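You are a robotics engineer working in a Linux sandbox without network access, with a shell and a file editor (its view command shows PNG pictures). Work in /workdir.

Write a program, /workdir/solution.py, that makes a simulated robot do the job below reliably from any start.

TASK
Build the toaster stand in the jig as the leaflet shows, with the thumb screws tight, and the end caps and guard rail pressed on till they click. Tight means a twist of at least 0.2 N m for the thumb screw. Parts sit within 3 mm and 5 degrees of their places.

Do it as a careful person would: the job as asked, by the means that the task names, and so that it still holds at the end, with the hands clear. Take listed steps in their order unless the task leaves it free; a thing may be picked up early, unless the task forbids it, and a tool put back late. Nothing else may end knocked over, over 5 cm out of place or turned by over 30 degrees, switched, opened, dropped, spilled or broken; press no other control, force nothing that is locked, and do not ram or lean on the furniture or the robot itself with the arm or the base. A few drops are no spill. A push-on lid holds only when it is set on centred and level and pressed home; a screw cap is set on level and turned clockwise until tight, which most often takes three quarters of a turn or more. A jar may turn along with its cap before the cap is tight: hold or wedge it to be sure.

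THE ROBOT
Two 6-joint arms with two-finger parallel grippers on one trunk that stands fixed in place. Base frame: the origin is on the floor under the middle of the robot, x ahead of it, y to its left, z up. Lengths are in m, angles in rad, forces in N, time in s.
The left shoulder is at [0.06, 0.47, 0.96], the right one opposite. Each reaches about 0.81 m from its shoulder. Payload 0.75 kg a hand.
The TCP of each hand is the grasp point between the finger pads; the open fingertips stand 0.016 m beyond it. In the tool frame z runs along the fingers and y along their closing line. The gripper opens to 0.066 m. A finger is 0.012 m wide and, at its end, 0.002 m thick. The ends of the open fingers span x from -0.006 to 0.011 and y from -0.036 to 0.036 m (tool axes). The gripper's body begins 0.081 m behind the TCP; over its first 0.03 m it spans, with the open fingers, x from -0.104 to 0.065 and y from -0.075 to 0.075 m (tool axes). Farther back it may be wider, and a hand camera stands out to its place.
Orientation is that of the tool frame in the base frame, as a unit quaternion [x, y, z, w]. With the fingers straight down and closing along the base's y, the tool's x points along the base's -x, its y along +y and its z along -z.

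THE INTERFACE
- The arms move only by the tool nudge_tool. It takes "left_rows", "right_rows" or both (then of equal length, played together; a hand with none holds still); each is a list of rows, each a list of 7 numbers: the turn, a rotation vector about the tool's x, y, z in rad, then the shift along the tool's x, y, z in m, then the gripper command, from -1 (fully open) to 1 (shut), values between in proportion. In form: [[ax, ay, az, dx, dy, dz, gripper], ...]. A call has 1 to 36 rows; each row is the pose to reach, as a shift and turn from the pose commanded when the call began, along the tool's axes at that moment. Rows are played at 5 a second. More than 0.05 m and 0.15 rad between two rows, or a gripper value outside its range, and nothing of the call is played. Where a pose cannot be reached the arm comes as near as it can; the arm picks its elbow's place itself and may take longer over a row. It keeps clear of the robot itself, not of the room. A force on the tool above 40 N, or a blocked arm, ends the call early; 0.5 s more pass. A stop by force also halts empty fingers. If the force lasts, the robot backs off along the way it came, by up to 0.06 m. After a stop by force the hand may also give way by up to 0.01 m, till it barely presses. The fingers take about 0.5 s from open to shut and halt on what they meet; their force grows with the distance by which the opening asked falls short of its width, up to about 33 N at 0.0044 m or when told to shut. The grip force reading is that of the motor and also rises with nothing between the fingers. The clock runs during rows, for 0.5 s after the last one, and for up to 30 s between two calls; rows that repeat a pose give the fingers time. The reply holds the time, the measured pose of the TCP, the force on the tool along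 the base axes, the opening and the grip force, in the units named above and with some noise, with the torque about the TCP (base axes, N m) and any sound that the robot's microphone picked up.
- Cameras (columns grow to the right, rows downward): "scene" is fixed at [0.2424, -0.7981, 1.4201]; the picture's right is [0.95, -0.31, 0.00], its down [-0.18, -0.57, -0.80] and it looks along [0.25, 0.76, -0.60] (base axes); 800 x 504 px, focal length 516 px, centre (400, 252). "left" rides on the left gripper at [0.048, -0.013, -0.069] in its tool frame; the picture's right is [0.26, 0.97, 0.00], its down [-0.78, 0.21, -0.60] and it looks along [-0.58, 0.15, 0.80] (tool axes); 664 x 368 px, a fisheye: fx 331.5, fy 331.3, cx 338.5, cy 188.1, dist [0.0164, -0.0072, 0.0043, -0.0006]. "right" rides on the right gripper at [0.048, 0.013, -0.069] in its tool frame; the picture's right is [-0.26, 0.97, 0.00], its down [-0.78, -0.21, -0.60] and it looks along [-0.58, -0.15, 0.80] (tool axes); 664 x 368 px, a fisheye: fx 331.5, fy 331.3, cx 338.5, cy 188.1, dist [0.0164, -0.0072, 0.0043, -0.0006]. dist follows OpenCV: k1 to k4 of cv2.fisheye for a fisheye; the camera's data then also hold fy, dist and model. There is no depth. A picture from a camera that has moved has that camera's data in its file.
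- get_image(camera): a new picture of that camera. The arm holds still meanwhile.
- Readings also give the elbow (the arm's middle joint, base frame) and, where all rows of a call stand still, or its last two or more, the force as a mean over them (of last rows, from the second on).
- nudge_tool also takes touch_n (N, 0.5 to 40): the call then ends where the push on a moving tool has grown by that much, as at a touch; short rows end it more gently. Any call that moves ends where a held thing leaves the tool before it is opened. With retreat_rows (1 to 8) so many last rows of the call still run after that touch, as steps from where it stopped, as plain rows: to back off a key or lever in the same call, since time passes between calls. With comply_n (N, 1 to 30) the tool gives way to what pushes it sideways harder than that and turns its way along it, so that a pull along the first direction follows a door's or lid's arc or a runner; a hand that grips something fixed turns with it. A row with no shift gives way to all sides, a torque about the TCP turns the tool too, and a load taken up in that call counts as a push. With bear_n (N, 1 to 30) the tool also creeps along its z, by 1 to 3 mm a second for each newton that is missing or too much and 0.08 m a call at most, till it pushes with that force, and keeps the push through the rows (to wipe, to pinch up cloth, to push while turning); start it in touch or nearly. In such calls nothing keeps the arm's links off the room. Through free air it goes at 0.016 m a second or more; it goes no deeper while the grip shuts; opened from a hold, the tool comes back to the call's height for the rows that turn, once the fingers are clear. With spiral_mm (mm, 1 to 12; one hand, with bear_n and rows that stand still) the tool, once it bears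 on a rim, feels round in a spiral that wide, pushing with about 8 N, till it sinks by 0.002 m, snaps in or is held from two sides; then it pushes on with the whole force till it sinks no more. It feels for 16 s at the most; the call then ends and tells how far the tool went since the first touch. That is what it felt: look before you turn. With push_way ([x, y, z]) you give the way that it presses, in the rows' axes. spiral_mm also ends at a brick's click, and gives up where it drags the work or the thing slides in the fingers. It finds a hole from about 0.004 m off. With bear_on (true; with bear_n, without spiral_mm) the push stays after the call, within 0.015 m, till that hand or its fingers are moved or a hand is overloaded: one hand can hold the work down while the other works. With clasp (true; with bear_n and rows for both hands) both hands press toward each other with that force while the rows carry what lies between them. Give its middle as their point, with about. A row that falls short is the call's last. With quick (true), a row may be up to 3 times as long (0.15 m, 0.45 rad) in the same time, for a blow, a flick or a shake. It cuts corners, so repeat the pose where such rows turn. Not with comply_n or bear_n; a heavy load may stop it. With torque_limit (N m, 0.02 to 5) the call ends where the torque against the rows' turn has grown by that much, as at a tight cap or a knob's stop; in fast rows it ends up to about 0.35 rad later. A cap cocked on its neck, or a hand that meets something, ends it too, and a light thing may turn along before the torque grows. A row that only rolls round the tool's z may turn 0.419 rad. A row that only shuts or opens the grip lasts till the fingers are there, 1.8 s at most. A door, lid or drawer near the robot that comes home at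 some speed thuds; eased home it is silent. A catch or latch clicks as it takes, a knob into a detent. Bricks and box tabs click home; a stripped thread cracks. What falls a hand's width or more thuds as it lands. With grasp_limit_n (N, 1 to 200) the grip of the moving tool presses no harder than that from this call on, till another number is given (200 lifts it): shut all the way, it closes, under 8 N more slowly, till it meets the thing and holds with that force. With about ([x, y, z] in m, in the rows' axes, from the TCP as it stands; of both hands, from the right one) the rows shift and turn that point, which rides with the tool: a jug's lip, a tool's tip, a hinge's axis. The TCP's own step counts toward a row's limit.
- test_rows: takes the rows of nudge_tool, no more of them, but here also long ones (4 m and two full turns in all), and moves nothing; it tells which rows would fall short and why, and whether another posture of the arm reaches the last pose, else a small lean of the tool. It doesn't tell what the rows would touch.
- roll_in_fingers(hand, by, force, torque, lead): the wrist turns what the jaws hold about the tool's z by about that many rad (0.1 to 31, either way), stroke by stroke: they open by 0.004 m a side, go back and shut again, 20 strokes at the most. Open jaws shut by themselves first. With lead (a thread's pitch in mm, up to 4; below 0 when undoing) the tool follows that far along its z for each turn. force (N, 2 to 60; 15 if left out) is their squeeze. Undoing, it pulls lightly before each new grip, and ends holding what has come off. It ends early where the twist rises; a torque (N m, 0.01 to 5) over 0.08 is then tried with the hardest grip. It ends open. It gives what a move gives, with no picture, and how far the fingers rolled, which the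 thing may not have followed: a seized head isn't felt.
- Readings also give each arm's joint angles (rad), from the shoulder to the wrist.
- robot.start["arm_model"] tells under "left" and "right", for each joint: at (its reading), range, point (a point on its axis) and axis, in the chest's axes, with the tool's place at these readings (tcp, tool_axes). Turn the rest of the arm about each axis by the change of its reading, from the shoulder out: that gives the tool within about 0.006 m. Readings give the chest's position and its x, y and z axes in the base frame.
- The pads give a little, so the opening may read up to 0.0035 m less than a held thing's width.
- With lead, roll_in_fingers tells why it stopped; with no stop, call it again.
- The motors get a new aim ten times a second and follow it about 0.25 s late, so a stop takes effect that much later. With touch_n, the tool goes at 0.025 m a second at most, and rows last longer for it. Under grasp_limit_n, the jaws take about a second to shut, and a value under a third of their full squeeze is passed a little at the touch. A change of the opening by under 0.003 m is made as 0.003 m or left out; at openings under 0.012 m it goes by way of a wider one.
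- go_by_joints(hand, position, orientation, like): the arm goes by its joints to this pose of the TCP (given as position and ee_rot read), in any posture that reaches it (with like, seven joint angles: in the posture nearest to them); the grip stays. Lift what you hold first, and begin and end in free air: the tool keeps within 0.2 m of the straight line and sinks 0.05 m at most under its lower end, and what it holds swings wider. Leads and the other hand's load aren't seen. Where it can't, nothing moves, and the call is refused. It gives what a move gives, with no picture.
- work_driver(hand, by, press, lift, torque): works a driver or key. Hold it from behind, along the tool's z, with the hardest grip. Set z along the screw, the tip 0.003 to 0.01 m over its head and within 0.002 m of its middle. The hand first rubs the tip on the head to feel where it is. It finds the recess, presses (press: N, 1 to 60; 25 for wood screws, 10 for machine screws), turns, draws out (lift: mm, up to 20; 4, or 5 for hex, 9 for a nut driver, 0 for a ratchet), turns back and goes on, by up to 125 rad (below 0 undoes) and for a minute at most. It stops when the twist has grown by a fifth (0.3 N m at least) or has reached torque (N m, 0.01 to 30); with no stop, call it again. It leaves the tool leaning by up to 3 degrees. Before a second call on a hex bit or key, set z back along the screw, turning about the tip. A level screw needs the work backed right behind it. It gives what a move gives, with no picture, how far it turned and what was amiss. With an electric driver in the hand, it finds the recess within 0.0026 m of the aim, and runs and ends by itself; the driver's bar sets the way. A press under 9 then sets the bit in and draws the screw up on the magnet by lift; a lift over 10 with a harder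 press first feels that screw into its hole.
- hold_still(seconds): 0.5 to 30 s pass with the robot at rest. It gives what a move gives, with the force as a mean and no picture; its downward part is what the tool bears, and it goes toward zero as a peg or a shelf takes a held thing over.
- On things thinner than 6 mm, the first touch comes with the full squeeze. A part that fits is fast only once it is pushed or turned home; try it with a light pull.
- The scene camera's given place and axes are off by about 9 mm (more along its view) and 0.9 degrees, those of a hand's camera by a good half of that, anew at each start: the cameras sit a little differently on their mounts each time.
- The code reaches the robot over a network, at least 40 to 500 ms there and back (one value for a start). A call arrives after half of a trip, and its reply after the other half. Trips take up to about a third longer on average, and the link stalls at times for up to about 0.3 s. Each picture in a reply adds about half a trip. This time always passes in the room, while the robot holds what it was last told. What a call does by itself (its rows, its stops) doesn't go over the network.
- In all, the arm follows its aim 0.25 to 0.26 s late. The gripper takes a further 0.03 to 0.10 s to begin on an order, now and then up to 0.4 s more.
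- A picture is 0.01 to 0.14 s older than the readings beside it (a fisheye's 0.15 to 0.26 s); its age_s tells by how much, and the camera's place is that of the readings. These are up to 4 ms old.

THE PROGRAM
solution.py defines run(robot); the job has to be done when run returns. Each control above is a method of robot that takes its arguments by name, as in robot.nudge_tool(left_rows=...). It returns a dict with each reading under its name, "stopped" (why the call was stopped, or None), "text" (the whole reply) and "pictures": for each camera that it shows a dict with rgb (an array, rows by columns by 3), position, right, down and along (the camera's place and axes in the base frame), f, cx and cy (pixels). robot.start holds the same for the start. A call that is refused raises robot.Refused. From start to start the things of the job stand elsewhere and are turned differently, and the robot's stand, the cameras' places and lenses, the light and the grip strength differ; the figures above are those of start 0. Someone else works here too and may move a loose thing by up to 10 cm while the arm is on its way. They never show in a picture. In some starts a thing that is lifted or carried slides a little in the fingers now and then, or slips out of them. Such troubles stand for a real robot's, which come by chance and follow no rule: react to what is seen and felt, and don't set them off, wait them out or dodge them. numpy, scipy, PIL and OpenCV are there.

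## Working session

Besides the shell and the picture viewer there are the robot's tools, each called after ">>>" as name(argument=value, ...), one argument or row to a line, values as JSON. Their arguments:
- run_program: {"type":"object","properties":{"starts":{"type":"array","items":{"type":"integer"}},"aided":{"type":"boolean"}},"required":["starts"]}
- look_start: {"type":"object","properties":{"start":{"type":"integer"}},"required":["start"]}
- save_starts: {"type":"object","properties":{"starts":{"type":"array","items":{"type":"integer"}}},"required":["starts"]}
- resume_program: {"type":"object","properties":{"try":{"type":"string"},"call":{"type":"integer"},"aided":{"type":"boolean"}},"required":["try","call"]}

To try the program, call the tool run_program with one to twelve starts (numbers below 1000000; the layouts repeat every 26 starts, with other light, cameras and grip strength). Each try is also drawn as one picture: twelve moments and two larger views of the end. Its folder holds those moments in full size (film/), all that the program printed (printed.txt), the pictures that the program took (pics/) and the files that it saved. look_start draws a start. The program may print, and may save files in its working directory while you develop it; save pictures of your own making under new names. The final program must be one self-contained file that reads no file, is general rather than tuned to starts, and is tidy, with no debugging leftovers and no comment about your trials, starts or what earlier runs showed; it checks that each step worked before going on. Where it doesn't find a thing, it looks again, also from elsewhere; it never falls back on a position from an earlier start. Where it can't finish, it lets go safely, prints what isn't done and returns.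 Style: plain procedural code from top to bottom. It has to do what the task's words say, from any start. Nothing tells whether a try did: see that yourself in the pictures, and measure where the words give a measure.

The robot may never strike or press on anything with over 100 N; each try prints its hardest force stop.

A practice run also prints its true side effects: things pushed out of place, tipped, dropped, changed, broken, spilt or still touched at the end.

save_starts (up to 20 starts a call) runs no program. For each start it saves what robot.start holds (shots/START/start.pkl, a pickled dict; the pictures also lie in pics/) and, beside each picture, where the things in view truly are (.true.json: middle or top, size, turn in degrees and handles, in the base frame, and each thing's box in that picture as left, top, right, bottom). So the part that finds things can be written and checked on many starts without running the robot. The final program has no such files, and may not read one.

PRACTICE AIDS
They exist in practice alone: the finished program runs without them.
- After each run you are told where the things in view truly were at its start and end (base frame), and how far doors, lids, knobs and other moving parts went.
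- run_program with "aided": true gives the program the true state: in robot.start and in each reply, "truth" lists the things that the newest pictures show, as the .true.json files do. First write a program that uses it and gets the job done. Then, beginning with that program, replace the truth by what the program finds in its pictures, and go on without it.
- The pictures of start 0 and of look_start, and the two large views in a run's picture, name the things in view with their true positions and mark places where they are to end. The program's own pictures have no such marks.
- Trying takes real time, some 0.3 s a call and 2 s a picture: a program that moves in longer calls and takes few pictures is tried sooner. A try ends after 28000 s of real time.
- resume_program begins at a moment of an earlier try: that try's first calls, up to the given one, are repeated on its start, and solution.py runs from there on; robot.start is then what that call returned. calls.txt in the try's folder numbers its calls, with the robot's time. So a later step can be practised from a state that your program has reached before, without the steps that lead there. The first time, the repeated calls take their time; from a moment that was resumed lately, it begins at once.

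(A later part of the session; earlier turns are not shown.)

>>> run_program(
  starts=[0,1,2,3,5,6,7,8,9,10,12,14],
)

```text
start 0: the program did not end by itself; ended at 46 s after 21 calls; force stops 0; side effects: none; picture: runs/011_start0/film.png
truly, at the start (base frame, m): assembly jig middle [0.603, -0.04, 0.764], turned -90.0 degrees; side frame middle [0.518, -0.41, 0.851], turned 90.0 degrees; side frame middle [0.518, -0.475, 0.851], turned 90.0 degrees; cross brace middle [0.456, -0.26, 0.764], turned 5.0 degrees; cross brace middle [0.518, -0.312, 0.764], turned 0.0 degrees; cross brace middle [0.518, -0.356, 0.764], turned 0.0 degrees; steel shelf middle [0.523, 0.272, 0.77], turned 0.0 degrees; utensil hook middle [0.414, 0.094, 0.754], turned -103.0 degrees; utensil hook middle [0.418, 0.01, 0.784], turned -90.0 degrees; utensil hook middle [0.394, 0.04, 0.754], turned 84.0 degrees; utensil hook middle [0.418, -0.09, 0.784], turned -90.0 degrees; utensil hook middle [0.436, -0.188, 0.754], turned 140.0 degrees; guard rail middle [0.523, 0.415, 0.781], turned 0.0 degrees; thumb screw middle [0.413, 0.147, 0.763], turned 87.0 degrees; end cap middle [0.406, -0.032, 0.758], turned 35.0 degrees; thumb screw middle [0.361, 0.067, 0.77], turned -90.0 degrees
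truly, at the end (base frame, m): assembly jig middle [0.603, -0.04, 0.764], turned -90.0 degrees; side frame middle [0.518, -0.41, 0.851], turned 90.0 degrees; side frame middle [0.518, -0.475, 0.851], turned 90.0 degrees; cross brace middle [0.456, -0.26, 0.764], turned 5.0 degrees; cross brace middle [0.518, -0.312, 0.764], turned 0.0 degrees; cross brace middle [0.518, -0.356, 0.764], turned 0.0 degrees; steel shelf middle [0.523, 0.272, 0.77], turned 0.0 degrees; utensil hook middle [0.414, 0.094, 0.754], turned -103.0 degrees; utensil hook middle [0.418, 0.01, 0.784], turned -90.0 degrees; utensil hook middle [0.394, 0.04, 0.754], turned 84.0 degrees; utensil hook middle [0.418, -0.09, 0.784], turned -90.0 degrees; utensil hook middle [0.436, -0.188, 0.754], turned 140.0 degrees; guard rail middle [0.523, 0.415, 0.781], turned 0.0 degrees; thumb screw middle [0.413, 0.147, 0.763], turned 87.0 degrees; end cap middle [0.406, -0.032, 0.758], turned 35.0 degrees; thumb screw middle [0.361, 0.067, 0.77], turned -90.0 degrees
5 WATCHDOG 336.9949781894684
Current thread 0x00007fb3f59d96c0 (most recent call first):
  File "<string>", line 85 in w

Thread 0x00007fb40df68780 (most recent call first):
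  File "<string>", line 678 in true_links
  File "<string>", line 822 in set_joints
  File "<string>", line 911 in refresh
  File "<string>", line 954 in picture_of
  File "<string>", line 959 in look
  File "<string>", line 1314 in views_of
  File "solution.py", line 13 in run
  File "<frozen runpy>", line 88 in _run_code
  File "<frozen runpy>", line 203 in _run_module_as_main

start 1: the program did not end by itself; ended at 41 s after 21 calls; force stops 0; side effects: none; picture: runs/011_start1/film.png
truly, at the start (base frame, m): assembly jig middle [0.553, -0.04, 0.764], turned -90.0 degrees; side frame middle [0.468, -0.41, 0.851], turned 90.0 degrees; side frame middle [0.468, -0.475, 0.851], turned 90.0 degrees; cross brace middle [0.447, -0.261, 0.764], turned 179.0 degrees; cross brace middle [0.468, -0.312, 0.764], turned 0.0 degrees; cross brace middle [0.468, -0.356, 0.764], turned 0.0 degrees; steel shelf middle [0.473, 0.272, 0.77], turned 0.0 degrees; utensil hook middle [0.354, 0.006, 0.754], turned -161.0 degrees; utensil hook middle [0.4, 0.119, 0.749], turned -179.0 degrees; utensil hook middle [0.376, -0.194, 0.754], turned -64.0 degrees; utensil hook middle [0.344, 0.071, 0.754], turned -98.0 degrees; utensil hook middle [0.352, -0.13, 0.754], turned 75.0 degrees; guard rail middle [0.473, 0.415, 0.781], turned 0.0 degrees; thumb screw middle [0.311, 0.113, 0.77], turned -90.0 degrees; end cap middle [0.311, -0.072, 0.758], turned -90.0 degrees; thumb screw middle [0.311, 0.067, 0.77], turned -90.0 degrees
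truly, at the end (base frame, m): assembly jig middle [0.553, -0.04, 0.764], turned -90.0 degrees; side frame middle [0.468, -0.41, 0.851], turned 90.0 degrees; side frame middle [0.468, -0.475, 0.851], turned 90.0 degrees; cross brace middle [0.447, -0.261, 0.764], turned 179.0 degrees; cross brace middle [0.468, -0.312, 0.764], turned 0.0 degrees; cross brace middle [0.468, -0.356, 0.764], turned 0.0 degrees; steel shelf middle [0.473, 0.272, 0.77], turned 0.0 degrees; utensil hook middle [0.354, 0.006, 0.754], turned -161.0 degrees; utensil hook middle [0.4, 0.119, 0.749], turned -179.0 degrees; utensil hook middle [0.376, -0.194, 0.754], turned -64.0 degrees; utensil hook middle [0.344, 0.071, 0.754], turned -98.0 degrees; utensil hook middle [0.352, -0.13, 0.754], turned 75.0 degrees; guard rail middle [0.473, 0.415, 0.781], turned 0.0 degrees; thumb screw middle [0.311, 0.113, 0.77], turned -90.0 degrees; end cap middle [0.311, -0.072, 0.758], turned -90.0 degrees; thumb screw middle [0.311, 0.067, 0.77], turned -90.0 degrees
5 WATCHDOG 315.79661202430725
Current thread 0x00007f126d73f6c0 (most recent call first):
  File "<string>", line 85 in w

Thread 0x00007f1285cbe780 (most recent call first):
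  File "<string>", line 904 in lay_on
  File "<string>", line 928 in measure
  File "<string>", line 947 in measure_things
  File "<string>", line 960 in look
  File "<string>", line 1314 in views_of
  File "solution.py", line 13 in run
  File "<frozen runpy>", line 88 in _run_code
  File "<frozen runpy>", line 203 in _run_module_as_main

start 2: the program did not end by itself; ended at 0 s after 0 calls; force stops 0; side effects: none; picture: runs/011_start2/film.png
truly, at the start (base frame, m): assembly jig middle [0.603, -0.09, 0.764], turned -90.0 degrees; side frame middle [0.518, -0.46, 0.851], turned 90.0 degrees; side frame middle [0.518, -0.525, 0.851], turned 90.0 degrees; cross brace middle [0.518, -0.318, 0.764], turned 0.0 degrees; cross brace middle [0.518, -0.362, 0.764], turned 0.0 degrees; cross brace middle [0.518, -0.406, 0.764], turned 0.0 degrees; steel shelf middle [0.523, 0.222, 0.77], turned 0.0 degrees; utensil hook middle [0.386, 0.034, 0.754], turned -34.0 degrees; utensil hook middle [0.43, 0.065, 0.754], turned -173.0 degrees; utensil hook middle [0.397, -0.109, 0.754], turned 111.0 degrees; utensil hook middle [0.435, -0.262, 0.754], turned 125.0 degrees; utensil hook middle [0.396, -0.176, 0.754], turned 69.0 degrees; guard rail middle [0.523, 0.365, 0.781], turned 0.0 degrees; thumb screw middle [0.342, 0.068, 0.758], turned -127.0 degrees; end cap middle [0.361, -0.122, 0.758], turned -90.0 degrees; thumb screw middle [0.399, -0.032, 0.758], turned 95.0 degrees
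truly, at the end (base frame, m): assembly jig middle [0.603, -0.09, 0.764], turned -90.0 degrees; side frame middle [0.518, -0.46, 0.851], turned 90.0 degrees; side frame middle [0.518, -0.525, 0.851], turned 90.0 degrees; cross brace middle [0.518, -0.318, 0.764], turned 0.0 degrees; cross brace middle [0.518, -0.362, 0.764], turned 0.0 degrees; cross brace middle [0.518, -0.406, 0.764], turned 0.0 degrees; steel shelf middle [0.523, 0.222, 0.77], turned 0.0 degrees; utensil hook middle [0.386, 0.034, 0.754], turned -34.0 degrees; utensil hook middle [0.43, 0.065, 0.754], turned -173.0 degrees; utensil hook middle [0.397, -0.109, 0.754], turned 111.0 degrees; utensil hook middle [0.435, -0.262, 0.754], turned 125.0 degrees; utensil hook middle [0.396, -0.176, 0.754], turned 69.0 degrees; guard rail middle [0.523, 0.365, 0.781], turned 0.0 degrees; thumb screw middle [0.342, 0.068, 0.758], turned -127.0 degrees; end cap middle [0.361, -0.122, 0.758], turned -90.0 degrees; thumb screw middle [0.399, -0.032, 0.758], turned 95.0 degrees
WATCHDOG 260.9417300224304
Current thread 0x00007f1f81b3f6c0 (most recent call first):
  File "<string>", line 85 in w

Thread 0x00007f1f9a0da780 (most recent call first):
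  File "<string>", line 582 in search
  File "<string>", line 890 in lay_on
  File "<string>", line 928 in measure
  File "<string>", line 947 in measure_things
  File "solution.py", line 7 in run
  File "<frozen runpy>", line 88 in _run_code
  File "<frozen runpy>", line 203 in _run_module_as_main

start 3: the program ran to its end; ended at 88 s after 39 calls; force stops 0; side effects: none; picture: runs/011_start3/film.png
truly, at the start (base frame, m): assembly jig middle [0.573, -0.189, 0.764], turned 93.0 degrees; side frame middle [0.468, -0.56, 0.851], turned 90.0 degrees; side frame middle [0.468, -0.625, 0.851], turned 90.0 degrees; cross brace middle [0.468, -0.418, 0.764], turned 0.0 degrees; cross brace middle [0.468, -0.462, 0.764], turned 0.0 degrees; cross brace middle [0.468, -0.506, 0.764], turned 0.0 degrees; steel shelf middle [0.472, 0.119, 0.77], turned 2.0 degrees; utensil hook middle [0.349, -0.112, 0.754], turned -180.0 degrees; utensil hook middle [0.396, -0.354, 0.752], turned 159.0 degrees; utensil hook middle [0.368, -0.19, 0.784], turned -90.0 degrees; utensil hook middle [0.349, -0.25, 0.754], turned 133.0 degrees; utensil hook middle [0.351, -0.304, 0.754], turned -134.0 degrees; guard rail middle [0.468, 0.262, 0.781], turned 2.0 degrees; thumb screw middle [0.346, -0.044, 0.758], turned -167.0 degrees; end cap middle [0.311, -0.222, 0.758], turned -90.0 degrees; thumb screw middle [0.311, -0.083, 0.77], turned -90.0 degrees
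truly, at the end (base frame, m): assembly jig middle [0.573, -0.189, 0.764], turned 93.0 degrees; side frame middle [0.468, -0.56, 0.851], turned 90.0 degrees; side frame middle [0.468, -0.625, 0.851], turned 90.0 degrees; cross brace middle [0.468, -0.418, 0.764], turned 0.0 degrees; cross brace middle [0.468, -0.462, 0.764], turned 0.0 degrees; cross brace middle [0.468, -0.506, 0.764], turned 0.0 degrees; steel shelf middle [0.472, 0.119, 0.77], turned 2.0 degrees; utensil hook middle [0.349, -0.112, 0.754], turned -180.0 degrees; utensil hook middle [0.396, -0.354, 0.752], turned 159.0 degrees; utensil hook middle [0.368, -0.19, 0.784], turned -90.0 degrees; utensil hook middle [0.349, -0.25, 0.754], turned 133.0 degrees; utensil hook middle [0.351, -0.304, 0.754], turned -134.0 degrees; guard rail middle [0.468, 0.262, 0.781], turned 2.0 degrees; thumb screw middle [0.346, -0.044, 0.758], turned -167.0 degrees; end cap middle [0.311, -0.222, 0.758], turned -90.0 degrees; thumb screw middle [0.311, -0.083, 0.77], turned -90.0 degrees
5 5 3 3

start 5: the program did not end by itself; ended at 24 s after 11 calls; force stops 0; side effects: none; picture: runs/011_start5/film.png
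truly, at the start (base frame, m): assembly jig middle [0.553, -0.04, 0.764], turned -90.0 degrees; side frame middle [0.468, -0.41, 0.851], turned 90.0 degrees; side frame middle [0.468, -0.475, 0.851], turned 90.0 degrees; cross brace middle [0.468, -0.268, 0.764], turned 0.0 degrees; cross brace middle [0.468, -0.312, 0.764], turned 0.0 degrees; cross brace middle [0.468, -0.356, 0.764], turned 0.0 degrees; steel shelf middle [0.473, 0.272, 0.77], turned 0.0 degrees; utensil hook middle [0.311, 0.144, 0.756], turned -65.0 degrees; utensil hook middle [0.354, 0.008, 0.754], turned 82.0 degrees; utensil hook middle [0.396, -0.18, 0.765], turned 53.0 degrees; utensil hook middle [0.285, 0.122, 0.76], turned -150.0 degrees; utensil hook middle [0.351, -0.144, 0.754], turned -164.0 degrees; guard rail middle [0.473, 0.415, 0.781], turned 0.0 degrees; thumb screw middle [0.282, 0.093, 0.755], turned 129.0 degrees; end cap middle [0.311, -0.072, 0.758], turned -90.0 degrees; thumb screw middle [0.379, 0.118, 0.758], turned 12.0 degrees
truly, at the end (base frame, m): assembly jig middle [0.553, -0.04, 0.764], turned -90.0 degrees; side frame middle [0.468, -0.41, 0.851], turned 90.0 degrees; side frame middle [0.468, -0.475, 0.851], turned 90.0 degrees; cross brace middle [0.468, -0.268, 0.764], turned 0.0 degrees; cross brace middle [0.468, -0.312, 0.764], turned 0.0 degrees; cross brace middle [0.468, -0.356, 0.764], turned 0.0 degrees; steel shelf middle [0.473, 0.272, 0.77], turned 0.0 degrees; utensil hook middle [0.311, 0.144, 0.756], turned -65.0 degrees; utensil hook middle [0.354, 0.008, 0.754], turned 82.0 degrees; utensil hook middle [0.396, -0.18, 0.765], turned 53.0 degrees; utensil hook middle [0.285, 0.122, 0.76], turned -150.0 degrees; utensil hook middle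 [0.351, -0.144, 0.754], turned -164.0 degrees; guard rail middle [0.473, 0.415, 0.781], turned 0.0 degrees; thumb screw middle [0.282, 0.093, 0.755], turned 129.0 degrees; end cap middle [0.311, -0.072, 0.758], turned -90.0 degrees; thumb screw middle [0.379, 0.118, 0.758], turned 12.0 degrees
WATCHDOG 323.3822386264801
Current thread 0x00007f6faa93f6c0 (most recent call first):
  File "<string>", line 85 in w

Thread 0x00007f6fc2ebc780 (most recent call first):
  File "<string>", line 621 in chain
  File "<string>", line 704 in read_joints
  File "<string>", line 828 in take_reading
  File "<string>", line 1204 in play
  File "<string>", line 1218 in follow
  File "<string>", line 1235 in travel
  File "<string>", line 1270 in <genexpr>
  File "<string>", line 1270 in go_to_see
  File "<string>", line 1313 in views_of
  File "solution.py", line 13 in run
  File "<frozen runpy>", line 88 in _run_code
  File "<frozen runpy>", line 203 in _run_module_as_main

start 6: the program ran to its end; ended at 92 s after 41 calls; force stops 0; side effects: none; picture: runs/011_start6/film.png
truly, at the start (base frame, m): assembly jig middle [0.553, -0.19, 0.764], turned -90.0 degrees; side frame middle [0.468, -0.56, 0.851], turned 90.0 degrees; side frame middle [0.468, -0.625, 0.851], turned 90.0 degrees; cross brace middle [0.468, -0.418, 0.764], turned 0.0 degrees; cross brace middle [0.468, -0.462, 0.764], turned 0.0 degrees; cross brace middle [0.468, -0.506, 0.764], turned 0.0 degrees; steel shelf middle [0.473, 0.122, 0.77], turned 0.0 degrees; utensil hook middle [0.368, -0.09, 0.784], turned -90.0 degrees; utensil hook middle [0.377, -0.347, 0.754], turned 123.0 degrees; utensil hook middle [0.368, -0.19, 0.784], turned -90.0 degrees; utensil hook middle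 [0.352, -0.117, 0.754], turned -6.0 degrees; utensil hook middle [0.355, -0.225, 0.754], turned 17.0 degrees; guard rail middle [0.473, 0.265, 0.781], turned 0.0 degrees; thumb screw middle [0.277, -0.066, 0.749], turned 23.0 degrees; end cap middle [0.311, -0.222, 0.758], turned -90.0 degrees; thumb screw middle [0.311, -0.083, 0.77], turned -90.0 degrees
truly, at the end (base frame, m): assembly jig middle [0.553, -0.19, 0.764], turned -90.0 degrees; side frame middle [0.468, -0.56, 0.851], turned 90.0 degrees; side frame middle [0.468, -0.625, 0.851], turned 90.0 degrees; cross brace middle [0.468, -0.418, 0.764], turned 0.0 degrees; cross brace middle [0.468, -0.462, 0.764], turned 0.0 degrees; cross brace middle [0.468, -0.506, 0.764], turned 0.0 degrees; steel shelf middle [0.473, 0.122, 0.77], turned 0.0 degrees; utensil hook middle [0.368, -0.09, 0.784], turned -90.0 degrees; utensil hook middle [0.377, -0.347, 0.754], turned 123.0 degrees; utensil hook middle [0.368, -0.19, 0.784], turned -90.0 degrees; utensil hook middle [0.352, -0.117, 0.754], turned -6.0 degrees; utensil hook middle [0.355, -0.225, 0.754], turned 17.0 degrees; guard rail middle [0.473, 0.265, 0.781], turned 0.0 degrees; thumb screw middle [0.277, -0.066, 0.749], turned 23.0 degrees; end cap middle [0.311, -0.222, 0.758], turned -90.0 degrees; thumb screw middle [0.311, -0.083, 0.77], turned -90.0 degrees
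5 5 3 3

start 7: the program did not end by itself; ended at 42 s after 21 calls; force stops 0; side effects: none; picture: runs/011_start7/film.png
truly, at the start (base frame, m): assembly jig middle [0.553, -0.19, 0.764], turned -90.0 degrees; side frame middle [0.468, -0.56, 0.851], turned 90.0 degrees; side frame middle [0.468, -0.625, 0.851], turned 90.0 degrees; cross brace middle [0.546, -0.374, 0.747], turned 1.0 degrees; cross brace middle [0.468, -0.462, 0.764], turned 0.0 degrees; cross brace middle [0.468, -0.506, 0.764], turned 0.0 degrees; steel shelf middle [0.473, 0.122, 0.77], turned 0.0 degrees; utensil hook middle [0.363, -0.041, 0.754], turned 150.0 degrees; utensil hook middle [0.374, -0.145, 0.784], turned 37.0 degrees; utensil hook middle [0.368, -0.19, 0.784], turned -90.0 degrees; utensil hook middle [0.368, -0.24, 0.784], turned -92.0 degrees; utensil hook middle [0.369, -0.27, 0.754], turned -102.0 degrees; guard rail middle [0.473, 0.265, 0.781], turned 0.0 degrees; thumb screw middle [0.311, -0.037, 0.77], turned -90.0 degrees; end cap middle [0.311, -0.222, 0.758], turned -90.0 degrees; thumb screw middle [0.311, -0.083, 0.77], turned -90.0 degrees
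truly, at the end (base frame, m): assembly jig middle [0.553, -0.19, 0.764], turned -90.0 degrees; side frame middle [0.468, -0.56, 0.851], turned 90.0 degrees; side frame middle [0.468, -0.625, 0.851], turned 90.0 degrees; cross brace middle [0.546, -0.374, 0.747], turned 1.0 degrees; cross brace middle [0.468, -0.462, 0.764], turned 0.0 degrees; cross brace middle [0.468, -0.506, 0.764], turned 0.0 degrees; steel shelf middle [0.473, 0.122, 0.77], turned 0.0 degrees; utensil hook middle [0.363, -0.041, 0.754], turned 150.0 degrees; utensil hook middle [0.374, -0.145, 0.784], turned 37.0 degrees; utensil hook middle [0.368, -0.19, 0.784], turned -90.0 degrees; utensil hook middle [0.368, -0.24, 0.784], turned -92.0 degrees; utensil hook middle [0.369, -0.27, 0.754], turned -102.0 degrees; guard rail middle [0.473, 0.265, 0.781], turned 0.0 degrees; thumb screw middle [0.311, -0.037, 0.77], turned -90.0 degrees; end cap middle [0.311, -0.222, 0.758], turned -90.0 degrees; thumb screw middle [0.311, -0.083, 0.77], turned -90.0 degrees
5 WATCHDOG 274.6982066631317
Current thread 0x00007febd461b6c0 (most recent call first):
  File "<string>", line 85 in w

Thread 0x00007febecca4780 (most recent call first):
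  File "<string>", line 526 in <genexpr>
  File "<string>", line 526 in thin_edges
  File "<string>", line 443 in tone_maps
  File "<string>", line 506 in find_edges
  File "<string>", line 896 in lay_on
  File "<string>", line 928 in measure
  File "<string>", line 947 in measure_things
  File "<string>", line 960 in look
  File "<string>", line 1314 in views_of
  File "solution.py", line 13 in run
  File "<frozen runpy>", line 88 in _run_code
  File "<frozen runpy>", line 203 in _run_module_as_main

start 8: the program ran to its end; ended at 111 s after 40 calls; force stops 0; side effects: none; picture: runs/011_start8/film.png
truly, at the start (base frame, m): assembly jig middle [0.603, -0.14, 0.764], turned -90.0 degrees; side frame middle [0.518, -0.51, 0.851], turned 90.0 degrees; side frame middle [0.518, -0.575, 0.851], turned 90.0 degrees; cross brace middle [0.518, -0.368, 0.764], turned 0.0 degrees; cross brace middle [0.518, -0.412, 0.764], turned 0.0 degrees; cross brace middle [0.518, -0.456, 0.764], turned 0.0 degrees; steel shelf middle [0.525, 0.167, 0.77], turned 0.0 degrees; utensil hook middle [0.415, -0.002, 0.754], turned 93.0 degrees; utensil hook middle [0.412, -0.281, 0.754], turned -39.0 degrees; utensil hook middle [0.42, -0.134, 0.754], turned -131.0 degrees; utensil hook middle [0.418, -0.19, 0.784], turned -90.0 degrees; utensil hook middle [0.418, -0.24, 0.784], turned -90.0 degrees; guard rail middle [0.526, 0.31, 0.781], turned 0.0 degrees; thumb screw middle [0.361, 0.013, 0.77], turned -90.0 degrees; end cap middle [0.361, -0.172, 0.758], turned -90.0 degrees; thumb screw middle [0.38, -0.012, 0.758], turned 76.0 degrees
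truly, at the end (base frame, m): assembly jig middle [0.603, -0.14, 0.764], turned -90.0 degrees; side frame middle [0.518, -0.51, 0.851], turned 90.0 degrees; side frame middle [0.518, -0.575, 0.851], turned 90.0 degrees; cross brace middle [0.518, -0.368, 0.764], turned 0.0 degrees; cross brace middle [0.518, -0.412, 0.764], turned 0.0 degrees; cross brace middle [0.518, -0.456, 0.764], turned 0.0 degrees; steel shelf middle [0.525, 0.167, 0.77], turned 0.0 degrees; utensil hook middle [0.415, -0.002, 0.754], turned 93.0 degrees; utensil hook middle [0.412, -0.281, 0.754], turned -39.0 degrees; utensil hook middle [0.42, -0.134, 0.754], turned -131.0 degrees; utensil hook middle [0.418, -0.19, 0.784], turned -90.0 degrees; utensil hook middle [0.418, -0.24, 0.784], turned -90.0 degrees; guard rail middle [0.526, 0.31, 0.781], turned 0.0 degrees; thumb screw middle [0.361, 0.013, 0.77], turned -90.0 degrees; end cap middle [0.361, -0.172, 0.758], turned -90.0 degrees; thumb screw middle [0.38, -0.012, 0.758], turned 76.0 degrees
5 5 3 3

start 9: the program ran to its end; ended at 99 s after 40 calls; force stops 0; side effects: none; picture: runs/011_start9/film.png
truly, at the start (base frame, m): assembly jig middle [0.553, -0.04, 0.764], turned -90.0 degrees; side frame middle [0.487, -0.409, 0.851], turned 89.0 degrees; side frame middle [0.486, -0.473, 0.851], turned 89.0 degrees; cross brace middle [0.491, -0.266, 0.764], turned -1.0 degrees; cross brace middle [0.49, -0.31, 0.764], turned -1.0 degrees; cross brace middle [0.488, -0.354, 0.764], turned -1.0 degrees; steel shelf middle [0.501, 0.269, 0.77], turned 1.0 degrees; utensil hook middle [0.378, 0.118, 0.754], turned 156.0 degrees; utensil hook middle [0.351, -0.17, 0.754], turned 92.0 degrees;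 utensil hook middle [0.337, -0.019, 0.755], turned -6.0 degrees; utensil hook middle [0.402, -0.038, 0.756], turned -165.0 degrees; utensil hook middle [0.361, -0.139, 0.784], turned -89.0 degrees; guard rail middle [0.499, 0.412, 0.781], turned 1.0 degrees; thumb screw middle [0.298, 0.113, 0.77], turned -89.0 degrees; end cap middle [0.302, -0.072, 0.758], turned -89.0 degrees; thumb screw middle [0.299, 0.067, 0.77], turned -89.0 degrees
truly, at the end (base frame, m): assembly jig middle [0.553, -0.04, 0.764], turned -90.0 degrees; side frame middle [0.487, -0.409, 0.851], turned 89.0 degrees; side frame middle [0.486, -0.473, 0.851], turned 89.0 degrees; cross brace middle [0.491, -0.266, 0.764], turned -1.0 degrees; cross brace middle [0.49, -0.31, 0.764], turned -1.0 degrees; cross brace middle [0.488, -0.354, 0.764], turned -1.0 degrees; steel shelf middle [0.501, 0.269, 0.77], turned 1.0 degrees; utensil hook middle [0.378, 0.118, 0.754], turned 156.0 degrees; utensil hook middle [0.351, -0.17, 0.754], turned 92.0 degrees; utensil hook middle [0.337, -0.019, 0.755], turned -6.0 degrees; utensil hook middle [0.402, -0.038, 0.756], turned -165.0 degrees; utensil hook middle [0.361, -0.139, 0.784], turned -89.0 degrees; guard rail middle [0.499, 0.412, 0.781], turned 1.0 degrees; thumb screw middle [0.298, 0.113, 0.77], turned -89.0 degrees; end cap middle [0.302, -0.072, 0.758], turned -89.0 degrees; thumb screw middle [0.299, 0.067, 0.77], turned -89.0 degrees
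5 5 3 3

start 10: the program ran to its end; ended at 139 s after 41 calls; force stops 0; side effects: none; picture: runs/011_start10/film.png
truly, at the start (base frame, m): assembly jig middle [0.553, -0.24, 0.764], turned -90.0 degrees; side frame middle [0.468, -0.61, 0.851], turned 90.0 degrees; side frame middle [0.468, -0.675, 0.851], turned 90.0 degrees; cross brace middle [0.468, -0.468, 0.764], turned 0.0 degrees; cross brace middle [0.468, -0.512, 0.764], turned 0.0 degrees; cross brace middle [0.468, -0.556, 0.764], turned 0.0 degrees; steel shelf middle [0.473, 0.072, 0.77], turned 0.0 degrees; utensil hook middle [0.359, -0.227, 0.754], turned 81.0 degrees; utensil hook middle [0.368, -0.19, 0.784], turned -92.0 degrees; utensil hook middle [0.373, -0.102, 0.754], turned 161.0 degrees; utensil hook middle [0.368, -0.29, 0.784], turned -90.0 degrees; utensil hook middle [0.373, -0.403, 0.754], turned 101.0 degrees; guard rail middle [0.473, 0.215, 0.781], turned 0.0 degrees; thumb screw middle [0.308, -0.053, 0.749], turned 61.0 degrees; end cap middle [0.311, -0.272, 0.758], turned -90.0 degrees; thumb screw middle [0.285, -0.13, 0.758], turned -128.0 degrees
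truly, at the end (base frame, m): assembly jig middle [0.553, -0.24, 0.764], turned -90.0 degrees; side frame middle [0.468, -0.61, 0.851], turned 90.0 degrees; side frame middle [0.468, -0.675, 0.851], turned 90.0 degrees; cross brace middle [0.468, -0.468, 0.764], turned 0.0 degrees; cross brace middle [0.468, -0.512, 0.764], turned 0.0 degrees; cross brace middle [0.468, -0.556, 0.764], turned 0.0 degrees; steel shelf middle [0.473, 0.072, 0.77], turned 0.0 degrees; utensil hook middle [0.359, -0.227, 0.754], turned 81.0 degrees; utensil hook middle [0.368, -0.19, 0.784], turned -92.0 degrees; utensil hook middle [0.373, -0.102, 0.754], turned 161.0 degrees; utensil hook middle [0.368, -0.29, 0.784], turned -90.0 degrees; utensil hook middle [0.373, -0.403, 0.754], turned 101.0 degrees; guard rail middle [0.473, 0.215, 0.781], turned 0.0 degrees; thumb screw middle [0.308, -0.053, 0.749], turned 61.0 degrees; end cap middle [0.311, -0.272, 0.758], turned -90.0 degrees; thumb screw middle [0.285, -0.13, 0.758], turned -128.0 degrees
5 5 3 3

start 12: the program did not end by itself; ended at 26 s after 10 calls; force stops 0; side effects: none; picture: runs/011_start12/film.png
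truly, at the start (base frame, m): assembly jig middle [0.653, -0.19, 0.764], turned -90.0 degrees; side frame middle [0.568, -0.56, 0.851], turned 90.0 degrees; side frame middle [0.568, -0.625, 0.851], turned 90.0 degrees; cross brace middle [0.568, -0.418, 0.764], turned 0.0 degrees; cross brace middle [0.568, -0.462, 0.764], turned 0.0 degrees; cross brace middle [0.568, -0.506, 0.764], turned 0.0 degrees; steel shelf middle [0.563, 0.112, 0.77], turned -1.0 degrees; utensil hook middle [0.519, -0.103, 0.768], turned -104.0 degrees; utensil hook middle [0.468, -0.14, 0.784], turned -90.0 degrees; utensil hook middle [0.445, -0.212, 0.754], turned 35.0 degrees; utensil hook middle [0.462, -0.355, 0.754], turned 119.0 degrees; utensil hook middle [0.52, -0.203, 0.768], turned -5.0 degrees; guard rail middle [0.564, 0.255, 0.781], turned -1.0 degrees; thumb screw middle [0.456, -0.053, 0.758], turned -43.0 degrees; end cap middle [0.411, -0.222, 0.758], turned -90.0 degrees; thumb screw middle [0.411, -0.083, 0.77], turned -90.0 degrees
truly, at the end (base frame, m): assembly jig middle [0.653, -0.19, 0.764], turned -90.0 degrees; side frame middle [0.568, -0.56, 0.851], turned 90.0 degrees; side frame middle [0.568, -0.625, 0.851], turned 90.0 degrees; cross brace middle [0.568, -0.418, 0.764], turned 0.0 degrees; cross brace middle [0.568, -0.462, 0.764], turned 0.0 degrees; cross brace middle [0.568, -0.506, 0.764], turned 0.0 degrees; steel shelf middle [0.563, 0.112, 0.77], turned -1.0 degrees; utensil hook middle [0.519, -0.103, 0.768], turned -104.0 degrees; utensil hook middle [0.468, -0.14, 0.784], turned -90.0 degrees; utensil hook middle [0.445, -0.212, 0.754], turned 35.0 degrees; utensil hook middle [0.462, -0.355, 0.754], turned 119.0 degrees; utensil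 hook middle [0.52, -0.203, 0.768], turned -5.0 degrees; guard rail middle [0.564, 0.255, 0.781], turned -1.0 degrees; thumb screw middle [0.456, -0.053, 0.758], turned -43.0 degrees; end cap middle [0.411, -0.222, 0.758], turned -90.0 degrees; thumb screw middle [0.411, -0.083, 0.77], turned -90.0 degrees
WATCHDOG 308.7946572303772
Current thread 0x00007f189fd3f6c0 (most recent call first):
  File "<string>", line 85 in w

Thread 0x00007f18b82ae780 (most recent call first):
  File "<string>", line 42 in rotvec_of
  File "<string>", line 78 in step_between
  File "<string>", line 708 in read_joints
  File "<string>", line 828 in take_reading
  File "<string>", line 1204 in play
  File "<string>", line 1218 in follow
  File "<string>", line 1235 in travel
  File "<string>", line 1270 in <genexpr>
  File "<string>", line 1270 in go_to_see
  File "<string>", line 1313 in views_of
  File "solution.py", line 13 in run
  File "<frozen runpy>", line 88 in _run_code
  File "<frozen runpy>", line 203 in _run_module_as_main

start 14: the program did not end by itself; ended at 24 s after 10 calls; force stops 0; side effects: none; picture: runs/011_start14/film.png
truly, at the start (base frame, m): assembly jig middle [0.553, -0.14, 0.764], turned -90.0 degrees; side frame middle [0.444, -0.508, 0.851], turned 92.0 degrees; side frame middle [0.445, -0.573, 0.851], turned 92.0 degrees; cross brace middle [0.349, -0.355, 0.764], turned 178.0 degrees; cross brace middle [0.441, -0.41, 0.764], turned 2.0 degrees; cross brace middle [0.442, -0.454, 0.764], turned 2.0 degrees; steel shelf middle [0.464, 0.167, 0.77], turned 2.0 degrees; utensil hook middle [0.363, -0.039, 0.784], turned -89.0 degrees; utensil hook middle [0.364, -0.089, 0.784], turned -89.0 degrees; utensil hook middle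 [0.365, -0.139, 0.784], turned -89.0 degrees; utensil hook middle [0.358, -0.288, 0.754], turned 93.0 degrees; utensil hook middle [0.366, -0.239, 0.784], turned -89.0 degrees; guard rail middle [0.46, 0.31, 0.781], turned 2.0 degrees; thumb screw middle [0.305, 0.013, 0.77], turned -89.0 degrees; end cap middle [0.308, -0.172, 0.758], turned -89.0 degrees; thumb screw middle [0.274, -0.041, 0.754], turned 162.0 degrees
truly, at the end (base frame, m): assembly jig middle [0.553, -0.14, 0.764], turned -90.0 degrees; side frame middle [0.444, -0.508, 0.851], turned 92.0 degrees; side frame middle [0.445, -0.573, 0.851], turned 92.0 degrees; cross brace middle [0.349, -0.355, 0.764], turned 178.0 degrees; cross brace middle [0.441, -0.41, 0.764], turned 2.0 degrees; cross brace middle [0.442, -0.454, 0.764], turned 2.0 degrees; steel shelf middle [0.464, 0.167, 0.77], turned 2.0 degrees; utensil hook middle [0.363, -0.039, 0.784], turned -89.0 degrees; utensil hook middle [0.364, -0.089, 0.784], turned -89.0 degrees; utensil hook middle [0.365, -0.139, 0.784], turned -89.0 degrees; utensil hook middle [0.358, -0.288, 0.754], turned 93.0 degrees; utensil hook middle [0.366, -0.239, 0.784], turned -89.0 degrees; guard rail middle [0.46, 0.31, 0.781], turned 2.0 degrees; thumb screw middle [0.305, 0.013, 0.77], turned -89.0 degrees; end cap middle [0.308, -0.172, 0.758], turned -89.0 degrees; thumb screw middle [0.274, -0.041, 0.754], turned 162.0 degrees
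WATCHDOG 260.96772027015686
Current thread 0x00007f05af03f6c0 (most recent call first):
  File "<string>", line 85 in w

Thread 0x00007f05c76c4780 (most recent call first):
  File "<string>", line 42 in rotvec_of
  File "<string>", line 78 in step_between
  File "<string>", line 708 in read_joints
  File "<string>", line 828 in take_reading
  File "<string>", line 1204 in play
  File "<string>", line 1218 in follow
  File "<string>", line 1235 in travel
  File "<string>", line 1270 in <genexpr>
  File "<string>", line 1270 in go_to_see
  File "<string>", line 1313 in views_of
  File "solution.py", line 13 in run
  File "<frozen runpy>", line 88 in _run_code
  File "<frozen runpy>", line 203 in _run_module_as_main
```

```bash
free -m; df -h /workdir | tail -1; du -sh /workdir/runs
```

```text
               total        used        free      shared  buff/cache   available
Mem:            3984         335        3465          13         404        3649
Swap:              0           0           0
/dev/vda        252G  2.4G   79G   3% /
546M	/workdir/runs
```

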